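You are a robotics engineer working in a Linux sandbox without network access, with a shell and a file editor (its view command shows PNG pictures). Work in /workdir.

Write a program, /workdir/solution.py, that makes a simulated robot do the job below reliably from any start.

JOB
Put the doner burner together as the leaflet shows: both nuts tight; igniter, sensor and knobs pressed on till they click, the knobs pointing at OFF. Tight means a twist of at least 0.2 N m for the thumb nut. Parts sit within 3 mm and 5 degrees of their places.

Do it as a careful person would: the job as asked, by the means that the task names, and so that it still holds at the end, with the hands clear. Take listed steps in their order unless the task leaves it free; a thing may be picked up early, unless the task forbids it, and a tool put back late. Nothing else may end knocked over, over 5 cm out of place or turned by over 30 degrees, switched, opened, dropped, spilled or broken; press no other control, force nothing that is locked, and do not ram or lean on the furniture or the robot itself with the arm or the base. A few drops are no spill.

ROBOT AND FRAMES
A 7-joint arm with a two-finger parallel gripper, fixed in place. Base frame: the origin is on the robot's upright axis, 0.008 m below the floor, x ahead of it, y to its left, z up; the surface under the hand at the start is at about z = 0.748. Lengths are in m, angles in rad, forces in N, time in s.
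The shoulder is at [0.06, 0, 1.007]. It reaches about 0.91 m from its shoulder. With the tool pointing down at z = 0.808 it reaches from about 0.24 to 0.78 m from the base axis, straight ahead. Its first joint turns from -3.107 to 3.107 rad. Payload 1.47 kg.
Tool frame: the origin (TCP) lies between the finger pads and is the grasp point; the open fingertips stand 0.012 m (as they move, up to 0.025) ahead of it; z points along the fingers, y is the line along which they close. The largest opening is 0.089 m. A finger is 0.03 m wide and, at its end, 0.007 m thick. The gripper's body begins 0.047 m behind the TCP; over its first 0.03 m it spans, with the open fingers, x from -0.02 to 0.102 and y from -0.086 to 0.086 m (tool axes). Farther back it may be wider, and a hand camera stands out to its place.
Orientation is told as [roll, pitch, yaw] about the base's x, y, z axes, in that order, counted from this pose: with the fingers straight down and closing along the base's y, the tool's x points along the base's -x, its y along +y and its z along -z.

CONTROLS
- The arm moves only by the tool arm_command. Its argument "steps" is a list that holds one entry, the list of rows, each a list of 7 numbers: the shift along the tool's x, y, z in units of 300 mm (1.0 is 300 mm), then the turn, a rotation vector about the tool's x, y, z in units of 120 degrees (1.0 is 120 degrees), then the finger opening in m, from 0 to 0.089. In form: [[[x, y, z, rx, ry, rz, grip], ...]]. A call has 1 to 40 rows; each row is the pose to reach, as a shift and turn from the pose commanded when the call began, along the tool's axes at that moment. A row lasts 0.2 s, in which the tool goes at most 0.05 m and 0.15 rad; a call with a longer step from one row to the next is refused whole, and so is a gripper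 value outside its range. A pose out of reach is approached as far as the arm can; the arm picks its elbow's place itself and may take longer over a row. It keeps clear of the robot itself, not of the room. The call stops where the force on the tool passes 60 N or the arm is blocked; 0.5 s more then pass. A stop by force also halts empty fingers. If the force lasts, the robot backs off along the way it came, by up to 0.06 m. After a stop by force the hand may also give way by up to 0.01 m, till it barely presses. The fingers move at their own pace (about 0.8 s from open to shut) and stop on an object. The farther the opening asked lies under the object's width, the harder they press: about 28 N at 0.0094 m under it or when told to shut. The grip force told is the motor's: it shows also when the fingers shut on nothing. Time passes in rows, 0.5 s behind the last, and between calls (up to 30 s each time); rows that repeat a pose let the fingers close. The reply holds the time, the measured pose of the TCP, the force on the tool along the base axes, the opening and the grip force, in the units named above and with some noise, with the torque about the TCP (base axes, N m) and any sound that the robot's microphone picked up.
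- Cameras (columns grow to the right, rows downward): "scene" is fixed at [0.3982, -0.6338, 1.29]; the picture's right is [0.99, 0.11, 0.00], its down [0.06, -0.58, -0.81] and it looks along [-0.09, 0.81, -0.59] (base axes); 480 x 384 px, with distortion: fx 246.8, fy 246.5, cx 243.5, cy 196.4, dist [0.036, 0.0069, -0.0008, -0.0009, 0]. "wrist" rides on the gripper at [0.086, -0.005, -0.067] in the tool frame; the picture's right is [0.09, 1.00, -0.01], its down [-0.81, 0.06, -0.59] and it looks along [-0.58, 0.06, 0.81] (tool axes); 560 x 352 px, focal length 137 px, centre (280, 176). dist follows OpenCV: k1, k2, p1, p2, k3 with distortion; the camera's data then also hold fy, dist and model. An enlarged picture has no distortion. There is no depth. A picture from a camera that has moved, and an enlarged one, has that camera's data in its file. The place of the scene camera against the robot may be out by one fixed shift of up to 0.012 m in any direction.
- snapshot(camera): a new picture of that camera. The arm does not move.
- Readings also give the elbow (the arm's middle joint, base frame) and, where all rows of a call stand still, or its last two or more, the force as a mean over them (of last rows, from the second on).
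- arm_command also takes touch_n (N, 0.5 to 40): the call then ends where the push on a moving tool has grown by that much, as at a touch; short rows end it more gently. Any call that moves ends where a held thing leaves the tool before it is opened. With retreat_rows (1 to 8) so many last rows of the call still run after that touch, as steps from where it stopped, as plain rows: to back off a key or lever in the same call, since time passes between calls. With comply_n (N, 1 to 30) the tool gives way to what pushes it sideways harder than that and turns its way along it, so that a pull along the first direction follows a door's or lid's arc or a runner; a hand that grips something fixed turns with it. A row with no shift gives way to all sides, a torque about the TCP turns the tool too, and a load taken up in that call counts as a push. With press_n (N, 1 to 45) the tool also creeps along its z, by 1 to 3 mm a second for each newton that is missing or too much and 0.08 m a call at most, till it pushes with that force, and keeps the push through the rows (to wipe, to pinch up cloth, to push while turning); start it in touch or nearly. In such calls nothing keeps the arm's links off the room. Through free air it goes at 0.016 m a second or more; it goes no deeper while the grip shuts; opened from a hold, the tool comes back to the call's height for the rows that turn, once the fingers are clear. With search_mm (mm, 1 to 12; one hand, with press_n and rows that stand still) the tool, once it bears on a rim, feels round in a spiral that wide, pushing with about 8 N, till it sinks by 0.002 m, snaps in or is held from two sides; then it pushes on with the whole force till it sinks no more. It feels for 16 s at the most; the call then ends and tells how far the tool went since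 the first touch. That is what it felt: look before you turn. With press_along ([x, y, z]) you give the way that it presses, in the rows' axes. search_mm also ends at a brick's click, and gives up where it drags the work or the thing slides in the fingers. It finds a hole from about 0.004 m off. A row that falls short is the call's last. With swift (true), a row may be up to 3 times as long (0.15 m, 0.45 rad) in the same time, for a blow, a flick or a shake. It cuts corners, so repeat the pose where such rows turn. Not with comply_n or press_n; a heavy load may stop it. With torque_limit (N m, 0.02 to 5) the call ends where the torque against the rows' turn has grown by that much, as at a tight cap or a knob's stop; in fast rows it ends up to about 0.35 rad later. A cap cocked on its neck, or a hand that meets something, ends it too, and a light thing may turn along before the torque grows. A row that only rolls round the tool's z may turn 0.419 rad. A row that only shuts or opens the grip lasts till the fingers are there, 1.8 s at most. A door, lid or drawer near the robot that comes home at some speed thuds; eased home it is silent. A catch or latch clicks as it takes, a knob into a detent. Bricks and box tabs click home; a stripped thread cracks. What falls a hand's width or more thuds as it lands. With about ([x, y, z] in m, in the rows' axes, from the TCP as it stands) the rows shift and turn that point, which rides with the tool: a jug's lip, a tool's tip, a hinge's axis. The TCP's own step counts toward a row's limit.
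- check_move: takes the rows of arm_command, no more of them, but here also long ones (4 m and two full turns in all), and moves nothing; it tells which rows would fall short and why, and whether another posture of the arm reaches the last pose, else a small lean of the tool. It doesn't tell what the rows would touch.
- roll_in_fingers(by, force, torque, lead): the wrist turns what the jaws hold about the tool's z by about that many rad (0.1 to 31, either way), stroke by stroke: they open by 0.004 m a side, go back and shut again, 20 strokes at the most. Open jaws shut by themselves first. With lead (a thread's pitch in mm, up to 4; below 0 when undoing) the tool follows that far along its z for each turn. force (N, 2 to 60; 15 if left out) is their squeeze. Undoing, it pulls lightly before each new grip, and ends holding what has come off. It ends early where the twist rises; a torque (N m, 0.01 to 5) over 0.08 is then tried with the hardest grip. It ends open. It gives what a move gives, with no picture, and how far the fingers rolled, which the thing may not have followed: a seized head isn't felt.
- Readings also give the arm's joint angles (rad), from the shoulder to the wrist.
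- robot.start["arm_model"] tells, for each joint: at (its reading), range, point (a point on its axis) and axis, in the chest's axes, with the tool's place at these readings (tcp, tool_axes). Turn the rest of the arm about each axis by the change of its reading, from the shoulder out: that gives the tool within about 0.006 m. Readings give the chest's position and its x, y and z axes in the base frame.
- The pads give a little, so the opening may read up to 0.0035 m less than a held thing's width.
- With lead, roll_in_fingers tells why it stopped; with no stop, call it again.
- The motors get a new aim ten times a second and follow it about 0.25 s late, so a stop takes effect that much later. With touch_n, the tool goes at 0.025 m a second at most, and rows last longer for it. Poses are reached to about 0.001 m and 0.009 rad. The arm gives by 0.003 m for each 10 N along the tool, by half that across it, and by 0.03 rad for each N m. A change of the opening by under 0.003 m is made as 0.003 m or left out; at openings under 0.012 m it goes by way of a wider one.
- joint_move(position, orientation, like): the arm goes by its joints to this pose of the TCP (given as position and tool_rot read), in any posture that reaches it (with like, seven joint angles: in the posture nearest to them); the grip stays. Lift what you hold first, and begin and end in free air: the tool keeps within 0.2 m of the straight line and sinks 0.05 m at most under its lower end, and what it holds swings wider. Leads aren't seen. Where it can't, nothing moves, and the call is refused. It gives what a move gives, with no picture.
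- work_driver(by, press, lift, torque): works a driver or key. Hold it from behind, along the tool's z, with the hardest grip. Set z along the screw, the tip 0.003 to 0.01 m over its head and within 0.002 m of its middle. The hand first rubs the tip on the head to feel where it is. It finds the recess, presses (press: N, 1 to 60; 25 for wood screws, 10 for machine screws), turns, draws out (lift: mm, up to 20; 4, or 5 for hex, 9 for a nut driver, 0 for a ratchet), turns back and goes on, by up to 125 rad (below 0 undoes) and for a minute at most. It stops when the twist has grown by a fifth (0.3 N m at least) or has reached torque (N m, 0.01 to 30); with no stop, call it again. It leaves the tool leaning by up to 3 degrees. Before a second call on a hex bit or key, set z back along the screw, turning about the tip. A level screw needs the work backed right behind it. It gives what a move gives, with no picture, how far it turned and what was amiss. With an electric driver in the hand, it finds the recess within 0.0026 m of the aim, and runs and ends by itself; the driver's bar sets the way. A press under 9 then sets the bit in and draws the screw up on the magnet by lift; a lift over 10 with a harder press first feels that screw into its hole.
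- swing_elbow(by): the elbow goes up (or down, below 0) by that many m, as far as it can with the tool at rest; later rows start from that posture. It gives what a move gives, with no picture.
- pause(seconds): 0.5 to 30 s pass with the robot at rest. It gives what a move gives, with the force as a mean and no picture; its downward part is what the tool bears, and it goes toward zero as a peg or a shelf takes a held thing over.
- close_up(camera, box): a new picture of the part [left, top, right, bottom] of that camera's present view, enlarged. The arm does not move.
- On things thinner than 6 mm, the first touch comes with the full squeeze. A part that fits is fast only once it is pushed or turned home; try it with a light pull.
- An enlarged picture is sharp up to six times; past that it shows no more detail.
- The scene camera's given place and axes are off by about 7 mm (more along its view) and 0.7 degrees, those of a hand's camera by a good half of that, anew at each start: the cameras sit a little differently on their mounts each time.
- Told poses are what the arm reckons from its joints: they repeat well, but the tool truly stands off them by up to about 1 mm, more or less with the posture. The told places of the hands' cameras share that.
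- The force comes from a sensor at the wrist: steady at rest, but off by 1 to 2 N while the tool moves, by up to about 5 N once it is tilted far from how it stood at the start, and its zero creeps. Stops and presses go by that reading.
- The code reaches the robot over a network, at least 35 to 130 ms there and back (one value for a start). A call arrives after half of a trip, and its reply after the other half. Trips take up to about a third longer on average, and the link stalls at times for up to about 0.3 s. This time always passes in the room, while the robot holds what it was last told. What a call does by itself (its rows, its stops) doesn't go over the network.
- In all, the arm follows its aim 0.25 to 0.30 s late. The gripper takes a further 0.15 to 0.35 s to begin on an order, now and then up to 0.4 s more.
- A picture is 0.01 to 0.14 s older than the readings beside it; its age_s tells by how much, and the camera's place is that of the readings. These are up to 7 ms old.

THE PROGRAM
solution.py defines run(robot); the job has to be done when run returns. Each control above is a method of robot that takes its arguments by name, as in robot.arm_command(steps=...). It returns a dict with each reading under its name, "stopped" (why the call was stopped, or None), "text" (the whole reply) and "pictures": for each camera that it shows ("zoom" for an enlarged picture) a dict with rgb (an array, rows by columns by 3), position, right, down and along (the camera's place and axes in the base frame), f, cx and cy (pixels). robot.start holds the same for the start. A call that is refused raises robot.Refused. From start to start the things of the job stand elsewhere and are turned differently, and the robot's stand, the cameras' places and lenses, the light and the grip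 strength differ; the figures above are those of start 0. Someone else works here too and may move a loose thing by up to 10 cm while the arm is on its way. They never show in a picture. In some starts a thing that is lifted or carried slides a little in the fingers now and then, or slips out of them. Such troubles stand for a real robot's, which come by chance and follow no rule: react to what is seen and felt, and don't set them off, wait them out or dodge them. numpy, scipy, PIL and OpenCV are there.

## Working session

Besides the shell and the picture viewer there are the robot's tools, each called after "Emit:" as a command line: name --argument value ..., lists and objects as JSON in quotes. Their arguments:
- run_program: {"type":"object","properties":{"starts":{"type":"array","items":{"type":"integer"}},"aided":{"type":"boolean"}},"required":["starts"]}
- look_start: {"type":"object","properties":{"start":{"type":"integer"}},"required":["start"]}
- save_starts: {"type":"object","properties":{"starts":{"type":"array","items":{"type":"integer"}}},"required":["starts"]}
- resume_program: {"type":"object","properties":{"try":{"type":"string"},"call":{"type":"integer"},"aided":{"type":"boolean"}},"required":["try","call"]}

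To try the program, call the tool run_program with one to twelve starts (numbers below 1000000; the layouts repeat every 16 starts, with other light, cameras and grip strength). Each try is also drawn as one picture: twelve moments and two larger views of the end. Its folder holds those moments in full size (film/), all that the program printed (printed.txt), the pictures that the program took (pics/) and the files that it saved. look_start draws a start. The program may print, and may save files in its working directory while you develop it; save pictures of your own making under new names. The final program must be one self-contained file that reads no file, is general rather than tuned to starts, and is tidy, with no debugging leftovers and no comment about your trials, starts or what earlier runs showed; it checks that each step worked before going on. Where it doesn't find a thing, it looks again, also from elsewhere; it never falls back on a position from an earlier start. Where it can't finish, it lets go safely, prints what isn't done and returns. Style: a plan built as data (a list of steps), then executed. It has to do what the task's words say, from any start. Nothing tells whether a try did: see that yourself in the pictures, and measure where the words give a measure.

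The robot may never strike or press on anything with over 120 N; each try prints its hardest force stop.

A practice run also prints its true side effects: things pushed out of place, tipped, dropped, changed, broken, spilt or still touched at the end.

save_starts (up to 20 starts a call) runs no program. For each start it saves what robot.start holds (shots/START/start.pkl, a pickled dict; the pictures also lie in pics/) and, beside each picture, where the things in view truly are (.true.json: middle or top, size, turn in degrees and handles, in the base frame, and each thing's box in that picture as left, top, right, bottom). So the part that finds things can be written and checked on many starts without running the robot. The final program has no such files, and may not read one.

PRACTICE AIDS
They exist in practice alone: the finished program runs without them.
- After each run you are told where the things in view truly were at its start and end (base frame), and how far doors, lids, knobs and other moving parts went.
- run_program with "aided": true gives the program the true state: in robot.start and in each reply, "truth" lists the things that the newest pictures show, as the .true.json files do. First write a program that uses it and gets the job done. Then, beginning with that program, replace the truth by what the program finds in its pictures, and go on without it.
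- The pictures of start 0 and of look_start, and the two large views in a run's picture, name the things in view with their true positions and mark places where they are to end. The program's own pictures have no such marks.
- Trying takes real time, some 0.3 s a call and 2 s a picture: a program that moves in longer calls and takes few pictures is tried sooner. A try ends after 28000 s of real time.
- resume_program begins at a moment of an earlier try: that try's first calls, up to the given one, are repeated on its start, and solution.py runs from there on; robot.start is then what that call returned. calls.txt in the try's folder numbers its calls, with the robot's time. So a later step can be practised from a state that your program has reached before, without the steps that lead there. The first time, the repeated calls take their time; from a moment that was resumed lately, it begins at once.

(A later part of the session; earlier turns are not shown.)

```bash
cd /workdir && cat src/l_fitting.py
```

```text
# ---------------------------------------------------------------- handling the parts

SQUEEZE = 0.0105        # how far under a part's width the fingers are told to go: the full grip
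THREAD_PITCH = 0.00125
SEATED, TIGHT = 0.17, (0.21, 0.25, 0.3, 0.34)   # twists in N m


class Handler(Scout):
    """Picks loose parts up and puts them down."""

    def __init__(self, robot):
        super().__init__(robot)
        self.held_width = 0.0
        self.taken_from = None

    def pick(self, part, grasp):
        arm, scene = self.arm, self.scene
        in_hand = grasp.tool.inverse() * part.pose
        clear = UP * scene.obstacles().lift_clear(hand(grasp.tool, grasp.opening), part.top + 0.012)
        arm.opening = min(grasp.opening, WIDE_OPEN)
        self.fly_over(leaned(grasp.tool.shifted(clear)))
        views, others = [self.eye.close_up(part.middle, 0.04 + 1.5 * part.radius)], scene.things(part)
        if part.kind == "guard":
            seen = fit(views, part, [0, 0.02, 0, 0, 0, 0, 0], others=others, axes=part.pose.R)
        else:
            seen = level_fit(views, part, others)
        if match(views, seen, others) < 0.42 or norm(seen.middle - part.middle) > 0.004:
            raise Trouble(f"the {part.kind} is no longer where it was")
        tool = seen.pose * in_hand.inverse()
        arm.settle(leaned(tool.shifted(clear)))
        scene.balked.append(tool)
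        if arm.lower(tool, 0.005) > 0.003:
            raise Trouble(f"the fingers met something on their way to the {part.kind}")
        if abs(arm.grip(grasp.width - SQUEEZE) - grasp.width) > 0.004:
            arm.grip(grasp.opening)
            raise Trouble(f"the fingers did not get hold of the {part.kind}")
        scene.loose.remove(part)
        off_aim = (arm.pose.into(seen.pose.p) - in_hand.p) * [1, 0, 1]
        self.held = part.at(grasp.held.pose.shifted(off_aim))
        self.held_width = grasp.width
        aside = scene.way_out(seen)
        self.taken_from = seen.pose.shifted(aside)
        if aside.any():
            arm.go(arm.aim.shifted(aside + MM * UP), 0.004)
        arm.go(leaned(arm.aim.shifted(0.02 * UP)), 0.008)
        scene.balked.pop()

    def holding(self):
        return self.held is not None and self.arm.width > self.held_width - 0.005

    def sight_held(self):
        """Checks how the part sits in the fingers."""
        if not self.holding():
            raise Trouble(f"the {self.held.kind} slipped out of the fingers")
        tool = self.arm.pose
        part, = self.carried(tool)
        view = self.eye.close_up(part.middle, 0.03 + 1.5 * part.radius)
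        seen = in_fingers(view, part, tool)
        if match([view], seen) > 0.5:
            self.held = seen.at(tool.inverse() * seen.pose)

    def let_go(self, play=0.007):
        """Opens the fingers and lifts them off the part. Gives the part as it was left."""
        arm = self.arm
        part, = self.carried(arm.pose)
        self.held = None
        arm.grip(arm.width + play)
        lift = part.top - hand(arm.pose, arm.width).bottom + 0.01
        arm.move(leaned(arm.aim.shifted(UP * lift)), 0.012)
        return part

    def set_down(self, spot):
        """Puts the held part on the spot or, failing that, back where it came from."""
        obstacles = self.scene.obstacles()

        def landing():
            _, tool = least_crowded(landings(self.held, self.held_width, spot), self.held_width, obstacles)
            return tool or leaned(self.taken_from * self.held.pose.inverse())

        self.fly_over(landing())
        self.sight_held()
        self.travel(landing().shifted(0.015 * UP))
        self.lay_down(0.018)

    def shift(self, part):
        """Moves a loose part to a free spot, righting it as far as the wrist can."""
        obstacles, spot = self.scene.obstacles(part), self.scene.free_spot(part)
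        for holds in (HOLDS[part.kind], off_centre(HOLDS[part.kind])):
            grasp = best_grasp(part, holds, obstacles,
                               lambda held, width: least_crowded(landings(held, width, spot), width, obstacles)[0])
            if grasp:
                self.pick(part, grasp)
                return self.set_down(spot)
        beside = [body for body in self.scene.loose if body is not part and body.distance(part.cloud).min() < 0.02]
        if not any(map(self.drag, [part, *beside])):
            raise Trouble(f"the fingers find no way to the {part.kind}")

    def drag(self, part):
        """Bears lightly on a part with the shut fingers and draws it out of its corner, if they find room."""
        arm, scene = self.arm, self.scene
        tool, shift = best_drag(part, scene.obstacles(part))
        if not tool:
            return False
        arm.opening = 0.0
        self.travel(tool.shifted(0.012 * UP))
        arm.lower(tool.shifted(UP * (part.middle[2] - part.top)), 0.002)
        arm.move(arm.aim.shifted(shift), 0.002, press_n=5, press_along=(-UP @ arm.aim.R).tolist())
        arm.aim = arm.pose
        arm.move(leaned(arm.aim.shifted(0.02 * UP)), 0.008)
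        scene.loose.remove(part)
        scene.loose.insert(0, part.at(part.pose.shifted(shift)))
        self.sight_rest()
        return True

    def lay_down(self, depth):
        """Lowers the held part till it is borne, by that depth at most, and leaves it there."""
        arm, scene = self.arm, self.scene
        arm.lower(arm.aim.shifted(-depth * UP), 0.002)
        roomy = scene.obstacles().room(hand(arm.pose, arm.width + 0.02)) > 0.003
        scene.loose.insert(0, self.let_go(0.02) if roomy else self.let_go())

    def free_hand(self):
        """Gets the hand empty and clear of things after a mishap."""
        arm, scene = self.arm, self.scene
        if self.held and not self.holding():
            dropped, = self.carried(arm.pose)
            self.held = None
            foot = np.append(dropped.middle[:2], max(scene.levels(dropped.middle, 0)))
            scene.loose.insert(0, resting(dropped.kind, scene.scale, dropped.pose.R, foot))
        if not self.held and arm.opening < arm.width - 0.002:
            arm.grip(arm.width + 0.007)
        self.rise(OVER_CASE)
        if self.held:
            self.set_down(scene.free_spot(*self.carried(arm.pose)))
        self.sight_rest()


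class Fitter(Handler):
    """Carries out the steps of the plan."""

    def targets(self, step, height):
        case = self.scene.case
        return [Pose(case.out([*step.spot, height]), case.pose.R @ turn_z(angle)) for angle in turns(step.ways)]

    def seating(self, step, held, width, obstacles, strict=True):
        """The cost and the tool pose for putting a part so held into its place."""
        rise = (step.mouth - step.rest + 6) * MM
        more_tilt, slack = (0, 0) if strict else (0.03, 0.002)
        most_tilt = 0.11 * (step.kind in ("tile", "guard")) + more_tilt
        return least_crowded(seatings(held, self.targets(step, step.rest), rise, most_tilt), width, obstacles, slack)

    def fetch(self, step):
        """Takes the step's part in a hold in which it fits, shifting or righting it first if there is none."""
        holds = [hold for hold in HOLDS[step.kind] if np.isfinite(hold.spare)]
        for _ in range(5):
            part = self.locate(step.kind)
            obstacles = self.scene.obstacles(part)
            grasp = best_grasp(part, holds, obstacles, lambda held, width: self.seating(step, held, width, obstacles)[0],
                               0.55 if step.kind == "tile" else MOST_LEAN)
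            if grasp:
                return self.pick(part, grasp)
            self.shift(part)
        raise Trouble(f"the {step.kind} cannot be held so that it fits")

    def hover(self, step, tool_of):
        """Goes over the step's spot and measures the case there; tool_of() gives the pose that is aimed at."""
        for _ in range(3):
            self.fly_over(tool_of(), OVER_CASE)
            if self.sight_case(step):
                return
        raise Trouble("the case cannot be made out")

    def put_in(self, step):
        """Carries the held part to its spot, lowers it in and lets it go."""
        arm, scene = self.arm, self.scene
        depth, near_enough = (np.array([step.mouth, step.caught]) - step.rest) * scene.scale * MM

        def seat():
            _, tool = self.seating(step, self.held, self.held_width, scene.obstacles(), strict=False)
            if not tool:
                raise Trouble(f"the {step.kind} sits badly in the fingers")
            lowest = self.carried(tool)[0].bottom
            return tool.shifted(UP * max(scene.case.out([0, 0, step.rest])[2] - lowest, 0))

        for searches in (0, 1, 2) if step.kind == "tile" else (2, 2):
            self.hover(step, seat)
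            self.sight_held()
            tool = seat()
            arm.settle(tool.shifted(UP * (depth + 0.006)))
            if arm.insert(tool, near_enough, searches) and self.holding():
                left_at = self.let_go().pose
                place = min(self.targets(step, step.rest), key=lambda pose: angle_off(pose, left_at))
                scene.fitted[step] = scene.case.pose.inverse() * place
                return
        raise Trouble(f"the {step.kind} does not go in")

    def check(self, step):
        """Looks whether the part sits at its spot and gives its height in mm. If not, it counts as loose again."""
        scene = self.scene
        views = self.two_views(scene.fitted_part(step))
        self.sight_case(step)
        guess, place = scene.fitted_part(step), scene.fitted.pop(step)
        grade, seen = scene.recognise(views, guess)
        if grade > FAIR:
            *spot, height = scene.case.into(seen.pose.p)
            askew = min(angle_off(pose, seen.pose) for pose in self.targets(step, height))
            limits = (2.6, 2.5, 0.06) if step.kind == "tile" else (6, 4.5, 0.3)
            if np.all(np.less((norm(np.subtract(spot, step.spot)), height - step.rest, askew), limits)):
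                scene.fitted[step] = place
                return height
        scene.loose.insert(0, seen if grade > LIKELY else guess)
        raise Trouble(f"the {step.kind} does not sit in its place")

    def grips_in_place(self, step, hold, height):
        """For each pitch that leaves room, the tool poses round the fitted part, sorted by their roll."""
        obstacles = self.scene.obstacles(step)
        part = self.scene.part(step.kind, self.targets(step, height)[0])
        sunk = UP * (step.home - height) * MM
        for pitch in PITCHES[:15]:
            grasps = [grasp_of(part, hold, about, pitch, -np.inf) for about in hold.turns]
            tools = [g.tool for g in grasps if g and reachable(g.tool)
                     and obstacles.room(hand(g.tool.shifted(sunk), g.width + 0.01)) > 0.003]
            if tools:
                yield sorted(tools, key=roll)

    def reach_in(self, step, tool, opening):
        """Brings the open fingers down round a part on the case."""
        arm, scene = self.arm, self.scene
        arm.opening, on_case = opening, scene.case.pose.inverse() * tool
        self.hover(step, lambda: scene.case.pose * on_case)
        tool = scene.case.pose * on_case
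        arm.settle(leaned(tool.shifted(0.02 * UP)))
        if arm.lower(tool, 0.004) > 0.003:
            raise Trouble(f"the fingers met something on their way to the {step.kind}")

    def back_out(self, opening):
        self.arm.grip(opening)
        self.arm.go(leaned(self.arm.aim.shifted(0.03 * UP)), 0.012)

    def click(self, step, height):
        """Presses the part straight down till it is heard to snap in."""
        arm, hold = self.arm, PRESS_HOLDS[step.kind]
        if "snap" in arm.heard:
            return
        tools = next(self.grips_in_place(step, hold, height), None)
        if not tools:
            raise Trouble(f"the fingers find no way to the {step.kind}")
        width = hold.width * self.scene.scale * MM
        self.reach_in(step, min(tools, key=strain), width + 0.012)
        arm.grip(width - SQUEEZE)
        arm.push_till_snap()
        self.back_out(width + 0.01)
        if "snap" not in arm.heard:
            raise Trouble(f"the {step.kind} did not click")

    def screw(self, step, height):
        """Runs the nut down stroke by stroke and tightens it."""
        scene, hold = self.scene, HOLDS["nut"][0]
        arcs = (longest_arc(tools) for tools in self.grips_in_place(step, hold, height))
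        first, sweep = next((arc for arc in arcs if arc[1] > 1.0), (None, 0))
        if not first:
            raise Trouble("there is no room to turn the nut")
        width, travel = np.array([hold.width, height - step.home]) * scene.scale * MM
        self.reach_in(step, first, width + 0.01)
        strokes = Strokes(self.arm, scene.case.out([*step.spot, 0]), sweep, width, travel)
        most_turn = 2 * np.pi * (travel + 0.005) / THREAD_PITCH
        for _ in range(80):
            if strokes.turn(sweep, SEATED, 0.13) or strokes.turned > most_turn:
                break
        borne = list(takewhile(lambda twist: any([strokes.turn(0.6, twist, 0.03) for _ in range(2)]), TIGHT))
        self.back_out(width + 0.008)
        if not borne or self.check(step) > step.home + 3.5:
            raise Trouble("the nut is not tight yet")

    def do(self, step):
        if step not in self.scene.fitted:
            self.fetch(step)
            self.arm.heard = ""
            self.put_in(step)
        height = max(self.check(step), step.home)
        if step.finish:
            getattr(self, step.finish)(step, height)


class Strokes:
    """Turns a nut with the fingers, which start round it and may swing by sweep about the stud."""

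    def __init__(self, arm, stud, sweep, width, travel):
        self.arm, self.stud, self.sweep, self.width, self.travel = arm, stud, sweep, width, travel
        self.first = arm.aim
        self.angle = self.turned = 0.0

    def tool_at(self, angle, turned):
        sunk = min(turned * THREAD_PITCH / (2 * np.pi), self.travel)
        return self.first.turned(-UP * angle, self.stud).shifted(-UP * sunk)

    def turn(self, length, twist, pace):
        """Makes one stroke. Tells whether the nut bore the twist, which ends it."""
        arm = self.arm
        start = 0.0 if self.angle + min(length, 0.5) > self.sweep else self.angle
        arm.follow([self.tool_at(a, self.turned) for a in steps_to(self.angle, start, ROW_TURN)])
        unloaded = arm.torque[2]
        if abs(arm.grip(self.width - SQUEEZE) - self.width) > 0.004:
            raise Trouble("the nut is not between the fingers")
        angles = steps_to(start, min(start + length, self.sweep), pace)
        stopped = arm.follow([self.tool_at(a, self.turned + a - start) for a in angles],
                             torque_limit=max(twist + unloaded - arm.torque[2], 0.03))
        borne = stopped and "torque" in str(arm.reply["stopped"])
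        self.angle = start + (0.3 - turn_vector(arm.pose.R @ self.tool_at(start, 0).R.T)[2]) % (2 * np.pi) - 0.3
        self.turned += self.angle - start
        arm.grip(self.width + 0.008)
        return borne


def steps_to(start, end, pace):
    return np.linspace(start, end, int(abs(end - start) / pace) + 2)[1:]


def longest_arc(tools):
    """Of tool poses round a nut, sorted by roll: the first of the longest unbroken run, and its angle."""
    gaps = np.flatnonzero(np.diff([roll(tool) for tool in tools]) > 0.4) + 1
    run = max(np.split(np.arange(len(tools)), gaps), key=len)
    run = run[max(0, (len(run) - 17) // 2):][:17]
    return tools[run[0]], (len(run) - 1) * np.pi / 12
```

```bash
cd /workdir && cat src/b_solids.py src/c_shapes.py src/d_vision.py
```

```text
# ---------------------------------------------------------------- solids and their edges
# An edge sample is a row: point (3), tangent (3), sign. Seen from outside, sign +1 means
# that the side to the left of the tangent is the brighter one, -1 the darker, 0 either.

def line_samples(a, b, step, sign=0):
    a, b = np.asarray(a, float), np.asarray(b, float)
    n = max(1, int(norm(b - a) / step))
    points = a + np.outer((np.arange(n) + 0.5) / n, b - a)
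    return np.column_stack([points, np.tile(unit(b - a), (n, 1)), np.full(n, sign)])


def ring_samples(x, y, z, r, step, sign=0):
    n = max(12, int(2 * np.pi * r / step))
    out = heading(np.arange(n) * 2 * np.pi / n)
    return np.column_stack([out * r + [x, y, z], np.cross(UP, out), np.full(n, sign)])


def rect_samples(x0, x1, y0, y1, z, step, sign=0):
    corners = [(x0, y0, z), (x1, y0, z), (x1, y1, z), (x0, y1, z)]
    return np.vstack([line_samples(corners[i - 1], corners[i], step, sign) for i in range(4)])


def slab(start, way, low, high):
    way = np.where(np.abs(way) < 1e-9, 1e-9, way)
    a, b = (low - start) / way, (high - start) / way
    return np.minimum(a, b), np.maximum(a, b)


class Box:
    def __init__(self, x0, x1, y0, y1, z0, z1, edges="top bottom sides"):
        self.low, self.high = np.array([x0, y0, z0], float), np.array([x1, y1, z1], float)
        self.edges = edges

    def fixed_edges(self, step):
        (x0, y0, z0), (x1, y1, z1) = self.low, self.high
        found = [rect_samples(x0, x1, y0, y1, z, step)
                 for z, name in ((z1, "top"), (z0, "bottom")) if name in self.edges]
        if "sides" in self.edges:
            found += [line_samples((x, y, z0), (x, y, z1), step) for x in (x0, x1) for y in (y0, y1)]
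        return found

    def contour(self, eye, step):
        return []

    def crossing(self, start, way, margin):
        near, far = slab(start, way, self.low - margin, self.high + margin)
        return near.max(-1), far.min(-1)

    def distance(self, points):
        outside = np.maximum(self.low - points, points - self.high)
        return norm(np.maximum(outside, 0)) + np.minimum(outside.max(-1), 0)

    def surface(self, step):
        axes = [np.linspace(a, b, int((b - a) / step) + 2) for a, b in zip(self.low, self.high)]
        points = np.stack(np.meshgrid(*axes), -1).reshape(-1, 3)
        return points[self.distance(points) > -1e-6]


class Cylinder:
    def __init__(self, r, z0, z1, x=0.0, y=0.0, edges="top bottom sides"):
        self.r, self.z0, self.z1, self.xy, self.edges = r, z0, z1, np.array([x, y], float), edges

    def fixed_edges(self, step):
        return [ring_samples(*self.xy, z, self.r, step)
                for z, name in ((self.z1, "top"), (self.z0, "bottom")) if name in self.edges]

    def contour(self, eye, step):
        to_eye = eye[:2] - self.xy
        if "sides" not in self.edges or norm(to_eye) < 1.5 * self.r:
            return []
        half = np.arccos(self.r / norm(to_eye))
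        feet = [self.xy + self.r * heading(bearing(to_eye) + side * half)[:2] for side in (-1, 1)]
        return [line_samples((*foot, self.z0), (*foot, self.z1), step) for foot in feet]

    def crossing(self, start, way, margin):
        near, far = slab(start[..., 2], way[..., 2], self.z0 - margin, self.z1 + margin)
        offset, flat = start[..., :2] - self.xy, way[..., :2]
        a, b = (flat ** 2).sum(-1) + 1e-12, (offset * flat).sum(-1)
        square = b * b - a * ((offset ** 2).sum(-1) - (self.r + margin) ** 2)
        root = np.sign(square) * np.sqrt(np.abs(square))
        return np.maximum(near, (-b - root) / a), np.minimum(far, (-b + root) / a)

    def distance(self, points):
        outside = np.stack([norm(points[..., :2] - self.xy) - self.r,
                            np.maximum(self.z0 - points[..., 2], points[..., 2] - self.z1)], -1)
        return norm(np.maximum(outside, 0)) + np.minimum(outside.max(-1), 0)

    def surface(self, step):
        levels = np.linspace(self.z0, self.z1, int((self.z1 - self.z0) / step) + 2)
        rings = [(z, self.r) for z in levels] + [(z, self.r / 2) for z in (self.z0, self.z1)]
        return np.vstack([ring_samples(*self.xy, z, r, step)[:, :3] for z, r in rings])


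class Shape:
    """A union of solids with marks (prints, holes) on it. A dark shape shows no creases."""

    def __init__(self, solids, marks=(), step=1.5, grain=4.0, dark=False):
        self.solids, self.step, self.dark = solids, step, dark
        self.fixed = np.vstack([e for solid in solids for e in solid.fixed_edges(step)] + [np.zeros((0, 7))])
        self.marks = np.vstack([*marks, np.zeros((0, 7))])
        self.cloud = np.vstack([solid.surface(grain) for solid in solids])
        self.cloud = self.cloud[self.distance(self.cloud) > -0.1]
        self.middle = (self.cloud.min(0) + self.cloud.max(0)) / 2
        self.radius = norm(self.cloud - self.middle).max()
        self.width = np.ptp(self.cloud[:, 1])

    def hides(self, points, eye, margin):
        hidden = np.zeros(points.shape[:-1], bool)
        for solid in self.solids:
            near, far = solid.crossing(points, eye - points, margin)
            hidden |= (far > near) & (far > 0) & (near < 1)
        return hidden

    def visible_edges(self, eye):
        samples = np.vstack([self.fixed] + [e for s in self.solids for e in s.contour(eye, self.step)])
        if self.dark:
            left = 0.3 * unit(np.cross(eye - samples[:, :3], samples[:, 3:6]))
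            covered = [self.hides(2 * (samples[:, :3] + side * left) - eye, eye, 0) for side in (-1, 1)]
            samples[:, 6] = covered[0].astype(float) - covered[1]
            samples = samples[samples[:, 6] != 0]
        samples = np.vstack([samples, self.marks])
        return samples[~self.hides(samples[:, :3], eye, -0.15)]

    def distance(self, points):
        return np.min([solid.distance(points) for solid in self.solids], 0)


@dataclass(frozen=True, eq=False)
class Body:
    """A shape of a given size at a pose."""
    kind: str
    shape: Shape
    pose: Pose
    scale: float = 1.0

    def out(self, points):
        return self.pose.out(np.asarray(points, float) * (self.scale * MM))

    def into(self, points):
        return self.pose.into(points) / (self.scale * MM)

    def at(self, pose):
        return replace(self, pose=pose)

    def distance(self, points):
        return self.shape.distance(self.into(points)) * self.scale * MM

    def hides(self, points, eye, margin=1.0):
        return self.shape.hides(self.into(points), self.into(eye), margin)

    @property
    def middle(self):
        return self.out(self.shape.middle)

    @property
    def radius(self):
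        return self.shape.radius * self.scale * MM

    @property
    def cloud(self):
        return self.out(self.shape.cloud)

    @property
    def bottom(self):
        return self.cloud[:, 2].min()

    @property
    def top(self):
        return self.cloud[:, 2].max()

    @property
    def axis(self):
        return self.pose.R[:, 2]


# ---------------------------------------------------------------- the things of the job
# The case's frame: origin in the middle of its top, x toward the gas inlet, y toward the tiles.

CASE_HEIGHT, STUD_TOP, SOCKET_TOP, STEM_TOP, RIM_TOP = 44.0, 46.0, 14.0, 16.0, 3.6
POCKETS = [(-105, 35), (-35, 35), (35, 35), (105, 35)]
STUDS = [(-162, 35), (162, 35)]
SOCKETS = [(-70, -10), (70, -10)]
DIALS = [(-125, -36), (125, -36)]
BOARD_TOP, REST_TOP = 8.0, 14.0


def case_shape():
    solids = [Box(-178.1, 178.1, -73.4, 74.6, -CASE_HEIGHT, 0, "top"),
              Box(-141.5, 141.5, 8.4, 61.6, 0, RIM_TOP, ""), Box(178, 204, -44, -28, -30, -14, "")]
    marks = [rect_samples(-54.8, 54.8, -67.7, -28.4, 0, 2, -1)]
    marks += [rect_samples(-141.5, 141.5, 8.4, 61.6, z, 2.5, -1) for z in (0, RIM_TOP)]
    for stud, socket, dial in zip(STUDS, SOCKETS, DIALS):
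        solids += [Cylinder(3.8, 0, STUD_TOP - 0.8, *stud), Cylinder(7.85, 0, SOCKET_TOP, *socket),
                   Cylinder(6.5, 0, 5, *dial, ""), Cylinder(2.8, 5, STEM_TOP - 0.3, *dial, "top sides")]
        marks += [ring_samples(*dial, 0, 33.5, 3), ring_samples(*socket, SOCKET_TOP, 3.3, 1.5, -1)]
    return Shape(solids, marks, step=2.0, grain=6.0)


def guard_shape():
    frame = [(147.6, 176, -28, 28), (-176, -147.6, -28, 28), (-149, 149, 25, 28), (-149, 149, -28, -25)]
    marks = [line_samples((x + side, -23, 5.6), (x + side, 23, 5.6), 11)
             for x in 14.95 * np.arange(-9, 10) for side in (-1.15, 1.15)]
    marks += [line_samples((x, -25, 7.8), (x, 25, 7.8), 0.8) for x in (-176, -147.6, 147.6, 176)]
    marks += [ring_samples(x, 0, 7.8, 4.6, 0.5) for x, _ in STUDS]
    solids = [Box(*extent, 0.5, 7.8, "top bottom") for extent in frame] + [Box(-149, 149, -26, 26, 3, 5.6, "")]
    return Shape(solids, marks, step=6.0)


def probe_shape(tip_radius, tip_top):
    return Shape([Cylinder(3, 0, 13, edges="bottom sides"), Cylinder(6, 11.8, 36),
                  Cylinder(3.5, 36, 38.5, edges=""), Cylinder(tip_radius, 38.5, tip_top, edges="top sides")],
                 step=1.0, grain=3.0)


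def board_shape():
    posts = [Cylinder(3.2, BOARD_TOP, 16, x, 42, "") for x in (-86, -30)]
    posts += [Cylinder(7, BOARD_TOP, 22, x, 42, "top") for x in (28, 85)]
    return Shape([Box(-114.5, 114.5, -74.5, 74.5, 0, BOARD_TOP - 0.4, "top")] + posts,
                 [ring_samples(x, 42, 22, 3.6, 1.0, -1) for x in (28, 85)], step=4.0, grain=5.0)


SHAPES = {
    "case": case_shape(),
    "board": board_shape(),
    "rest": Shape([Box(99, 111, -36, 36, 0, REST_TOP, "top"), Box(-111, -99, -36, 36, 0, REST_TOP, "top"),
                   Box(-100, 100, -7, 7, 0, 4, "top")], step=3.0),
    "guard": guard_shape(),
    "tile": Shape([Box(-32.4, 32.4, -22.4, 22.4, 0.4, 12.5)], step=2.0),
    "igniter": probe_shape(1.33, 49.5),
    "sensor": probe_shape(2.3, 48.5),
    "spacer": Shape([Cylinder(8.9, 0.2, 21.8)], [ring_samples(0, 0, 21.8, 5.3, 1.5, -1),
                                                 ring_samples(0, 0, 0.2, 5.3, 1.5, 1)], 1.2, 3.0, dark=True),
    "nut": Shape([Cylinder(13.45, 4, 14), Cylinder(8, 0, 4, edges="bottom sides")],
                 [ring_samples(0, 0, 14, 4.4, 0.8, -1), ring_samples(0, 0, 0, 5.3, 0.8, 1)], 1.3, 3.0),
    "knob": Shape([Cylinder(19, 0, 11.4), Box(-5.4, 5.4, -17.4, 17.4, 10.4, 26.8)],
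                  [rect_samples(-1.42, 1.42, 2.9, 16.2, 28, 0.6, 1)], dark=True),
}


# ---------------------------------------------------------------- the hand

def tip_depth(opening):
    """How far the fingertips stand ahead of the TCP; they swing on links."""
    return np.sqrt(0.055 ** 2 - (opening / 2 - 0.0092) ** 2) - 0.0304


def mirrored(x0, x1, y0, y1, z0, z1):
    return [Box(x0, x1, y0, y1, z0, z1), Box(x0, x1, -y1, -y0, z0, z1)]


def finger_outline(opening):
    """The ends of the fingers as the hand camera sees them."""
    y, z = opening / MM / 2, tip_depth(opening) / MM - 1.8
    shape = Shape(mirrored(-14.3, 13.5, y, y + 1.1, z - 34, z + 1) + mirrored(-16.8, 16.1, y + 1, y + 6.9, z - 34, z),
                  step=0.7, grain=20, dark=True)
    shape.fixed = shape.fixed[shape.fixed[:, 2] > z - 14]
    return shape


@lru_cache(maxsize=256)
def hand_shape(opening_mm, whole):
    """The room that the fingers and the gripper take; whole: with the camera and the wrist."""
    y, z = opening_mm / 2, tip_depth(opening_mm * MM) / MM
    solids = (mirrored(-16, 16, y, y + 7, z - 18, z) + mirrored(-16.5, 16.5, y, y + 12, z - 36, z - 18)
              + mirrored(-19, 19, y, y + 24, z - 52, z - 36) + mirrored(-19, 19, min(y, 12), y + 42, -47, z - 52)
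              + [Box(-30, 30, -86, 86, -77, -47)])
    if whole:
        solids += [Box(30, 104, -32, 32, -115, -47), Box(-45, 60, -62, 62, -300, -77)]
    return Shape(solids, grain=300)


def hand(tool, opening, whole=True):
    return Body("hand", hand_shape(round(opening / MM), whole), tool)


# ---------------------------------------------------------------- pictures and shape fitting

class View:
    """A picture with its camera; mount corrects the camera's told pose."""

    def __init__(self, picture, mount=Pose(), blockers=()):
        self.rgb = np.asarray(picture["rgb"], np.float32)
        self.height, self.width = self.rgb.shape[:2]
        self.f, self.centre = picture["f"], np.array([picture["cx"], picture["cy"]]) - 0.5
        axes = np.column_stack([picture["right"], picture["down"], picture["along"]])
        self.told = Pose(np.array(picture["position"], float), Rotation.from_matrix(axes).as_matrix())
        self.pose = self.told * mount
        self.blockers = list(blockers)
        self.layers = {}

    def project(self, points, pose=None):
        q = (pose or self.pose).into(points)
        return self.centre + self.f * q[..., :2] / np.maximum(q[..., 2:], 1e-4)

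    def onto_level(self, pixels, z):
        flat = (np.asarray(pixels, float) - self.centre) / self.f
        rays = np.concatenate([flat, np.ones_like(flat[..., :1])], -1) @ self.pose.R.T
        return self.pose.p + rays * (z - self.pose.p[2]) / np.minimum(rays[..., 2:], -1e-3)

    def holds(self, pixels, border=1):
        return ((pixels >= border) & (pixels <= [self.width - 1 - border, self.height - 1 - border])).all(-1)

    def sees(self, points, others=()):
        seen = self.holds(self.project(points), 2)
        for body in [*self.blockers, *others]:
            seen &= ~body.hides(points, self.pose.p)
        return seen

    def pixel_size(self, points):
        return np.maximum(self.pose.into(points)[..., 2], 0.02) / self.f

    def layer(self, blur):
        """Brightness and two colour differences, blurred."""
        blur = 0.7 * 1.5 ** max(0, round(np.log(max(blur, 0.1) / 0.7) / np.log(1.5)))
        if blur not in self.layers:
            mix = np.array([[0.33, 0.34, 0.33], [1.0, 0.0, -1.0], [0.6, -1.2, 0.6]], np.float32)
            self.layers[blur] = cv2.GaussianBlur(self.rgb @ mix.T, (0, 0), blur)
        return self.layers[blur], blur


def sample(image, pixels):
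    """Bilinear look-up at pixels of any array shape (..., 2)."""
    flat = pixels.reshape(-1, 2).astype(np.float32)
    padded = np.vstack([flat, np.zeros((-len(flat) % 512 or 512, 2), np.float32)]).reshape(-1, 512, 2)
    values = cv2.remap(image, padded, None, cv2.INTER_LINEAR, borderMode=cv2.BORDER_REPLICATE)
    return values.reshape(-1, *image.shape[2:])[:len(flat)].reshape(*pixels.shape[:-1], *image.shape[2:])


@dataclass
class Edges:
    """The visible edge samples of a body in one view, and where the picture shows them."""
    local: np.ndarray
    pixels: np.ndarray
    normals: np.ndarray
    signs: np.ndarray
    sizes: np.ndarray
    found: np.ndarray = None
    weights: np.ndarray = None


def expected_edges(view, body, others=()):
    samples = body.shape.visible_edges(body.into(view.pose.p))
    samples = samples[view.sees(body.out(samples[:, :3]), others)]
    points = body.out(samples[:, :3])
    pixels = view.project(points)
    along = unit(view.project(body.out(samples[:, :3] + 0.1 * samples[:, 3:6])) - pixels)
    normals = np.column_stack([along[:, 1], -along[:, 0]])
    return Edges(samples[:, :3], pixels, normals, samples[:, 6], view.pixel_size(points))


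def colour_step(image, spots, gap, signs):
    """The size of the colour step of the wanted sign across the spots: plain and as a contrast."""
    ahead, behind = sample(image, spots + gap), sample(image, spots - gap)
    step = ahead - behind
    size = np.sqrt(np.einsum("...i,...i", step, step)) * (step[..., 0] * signs >= 0)
    return size, size / (40 + (ahead[..., 0] + behind[..., 0]) / 2)


def clearness(contrast):
    return contrast ** 2 / (contrast ** 2 + 0.05 ** 2)


def find_edges(view, body, window, others=()):
    """Looks up to window (m) to either side of each expected edge sample."""
    edges = expected_edges(view, body, others)
    if len(edges.local) == 0:
        return replace(edges, found=edges.pixels, weights=np.zeros(0))
    reach = np.maximum(window / edges.sizes, 1.5)
    image, blur = view.layer(np.median(reach) / 8)
    grid = np.linspace(-1.0, 1.0, 25)
    normals = edges.normals[:, None]
    spots = edges.pixels[:, None] + (reach[:, None] * grid)[..., None] * normals
    gap = (0.5 + 0.8 * blur) * normals
    size, contrast = colour_step(image, spots, gap, edges.signs[:, None])
    left, middle, right = size[:, :-2], size[:, 1:-1], size[:, 2:]
    merit = ((middle >= left) & (middle > right)) * np.sqrt(contrast[:, 1:-1]) * np.exp(-grid[1:-1] ** 2)
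    rows, best = np.arange(len(merit)), merit.argmax(1)
    a, b, c = left[rows, best], middle[rows, best], right[rows, best]
    offset = grid[best + 1] + np.clip((c - a) / (2 * (2 * b - a - c) + 1e-9), -0.5, 0.5) * (grid[1] - grid[0])
    edges.found = edges.pixels + (offset * reach)[:, None] * edges.normals
    edges.weights = clearness(contrast[rows, best + 1]) * (merit[rows, best] > 0) * view.holds(edges.found)
    return edges


def edge_errors(view, body, edges, camera=None):
    moved = view.project(body.out(edges.local), camera) - edges.found
    return (moved * edges.normals).sum(1) * edges.sizes


def robust_solve(errors_of, x, found, window, spread, rounds=4):
    """A Gauss-Newton step with Cauchy weights; spread is how far each unknown may be from zero."""
    weights = np.concatenate([edges.weights for edges in found])
    tolerance = np.maximum(0.3 * window, 0.4 * np.concatenate([edges.sizes for edges in found]))
    errors = errors_of(x)
    jacobian = np.column_stack([(errors_of(x + d) - errors) / 1e-5 for d in 1e-5 * np.eye(len(x))])
    prior = 1 / np.maximum(spread, 1e-9) ** 2
    move = np.zeros(len(x))
    for _ in range(rounds):
        w = weights / (1 + ((errors + jacobian @ move) / tolerance) ** 2) / (3 * tolerance) ** 2
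        move = -np.linalg.solve((jacobian.T * w) @ jacobian + np.diag(prior),
                                jacobian.T @ (w * errors) + prior * x)
    return x + move


def displaced(body, x, axes=np.eye(3)):
    """The body shifted by x[:3], turned about its middle by x[3:6] and grown by x[6]."""
    pose = body.pose.turned(axes @ x[3:6], body.middle).shifted(axes @ x[:3])
    return replace(body, pose=pose, scale=body.scale * (1 + x[6]))


def confirmed_edges(view, body, others):
    """The body's edges, weighted by how well the view shows them just where they should be."""
    edges = find_edges(view, body, 0.8 * MM, others)
    edges.weights *= np.exp(-(edge_errors(view, body, edges) / np.maximum(0.6 * MM, edges.sizes)) ** 2)
    return edges


def match(views, body, others=()):
    """The share of the body's expected edges that the views show."""
    hits = np.concatenate([confirmed_edges(view, body, others).weights for view in views])
    return hits.sum() / (len(hits) + 5)


def evidence(views, body, others):
    """A stricter match: that of the weakest direction of edges, not counting fine texture, less if much is hidden."""
    hits, ways = [], []
    for view in views:
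        edges = confirmed_edges(view, body, others)
        mm = MM / view.pixel_size(body.middle)
        _, broad = colour_step(view.layer(mm)[0], edges.found, 1.3 * mm * edges.normals, edges.signs)
        hits.append(edges.weights * (body.shape.dark or clearness(broad)))
        ways.append(unit(edges.normals @ view.pose.R[:2, :2].T))
    hits, shares = np.concatenate(hits), (np.vstack(ways) @ heading(turns(16))[:, :2].T) ** 2
    in_sight = len(hits) / sum(len(body.shape.visible_edges(body.into(view.pose.p))) for view in views)
    return (hits @ shares / (shares.sum(0) + 3)).min() * np.sqrt(min(in_sight / 0.6, 1))


def fit(views, body, spread, windows=(4, 2.5, 1.5, 1, 0.7), others=(), axes=np.eye(3)):
    """Moves the body onto its edges. Spread: freedom in shift (3), turn (3) and size."""
    x = np.zeros(7)
    for window in windows:
        found = [find_edges(view, displaced(body, x, axes), window * MM, others) for view in views]

        def errors_of(y):
            moved = displaced(body, y, axes)
            return np.concatenate([edge_errors(view, moved, edges) for view, edges in zip(views, found)])

        x = robust_solve(errors_of, x, found, window * MM, np.asarray(spread, float))
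    return displaced(body, x, axes)
```

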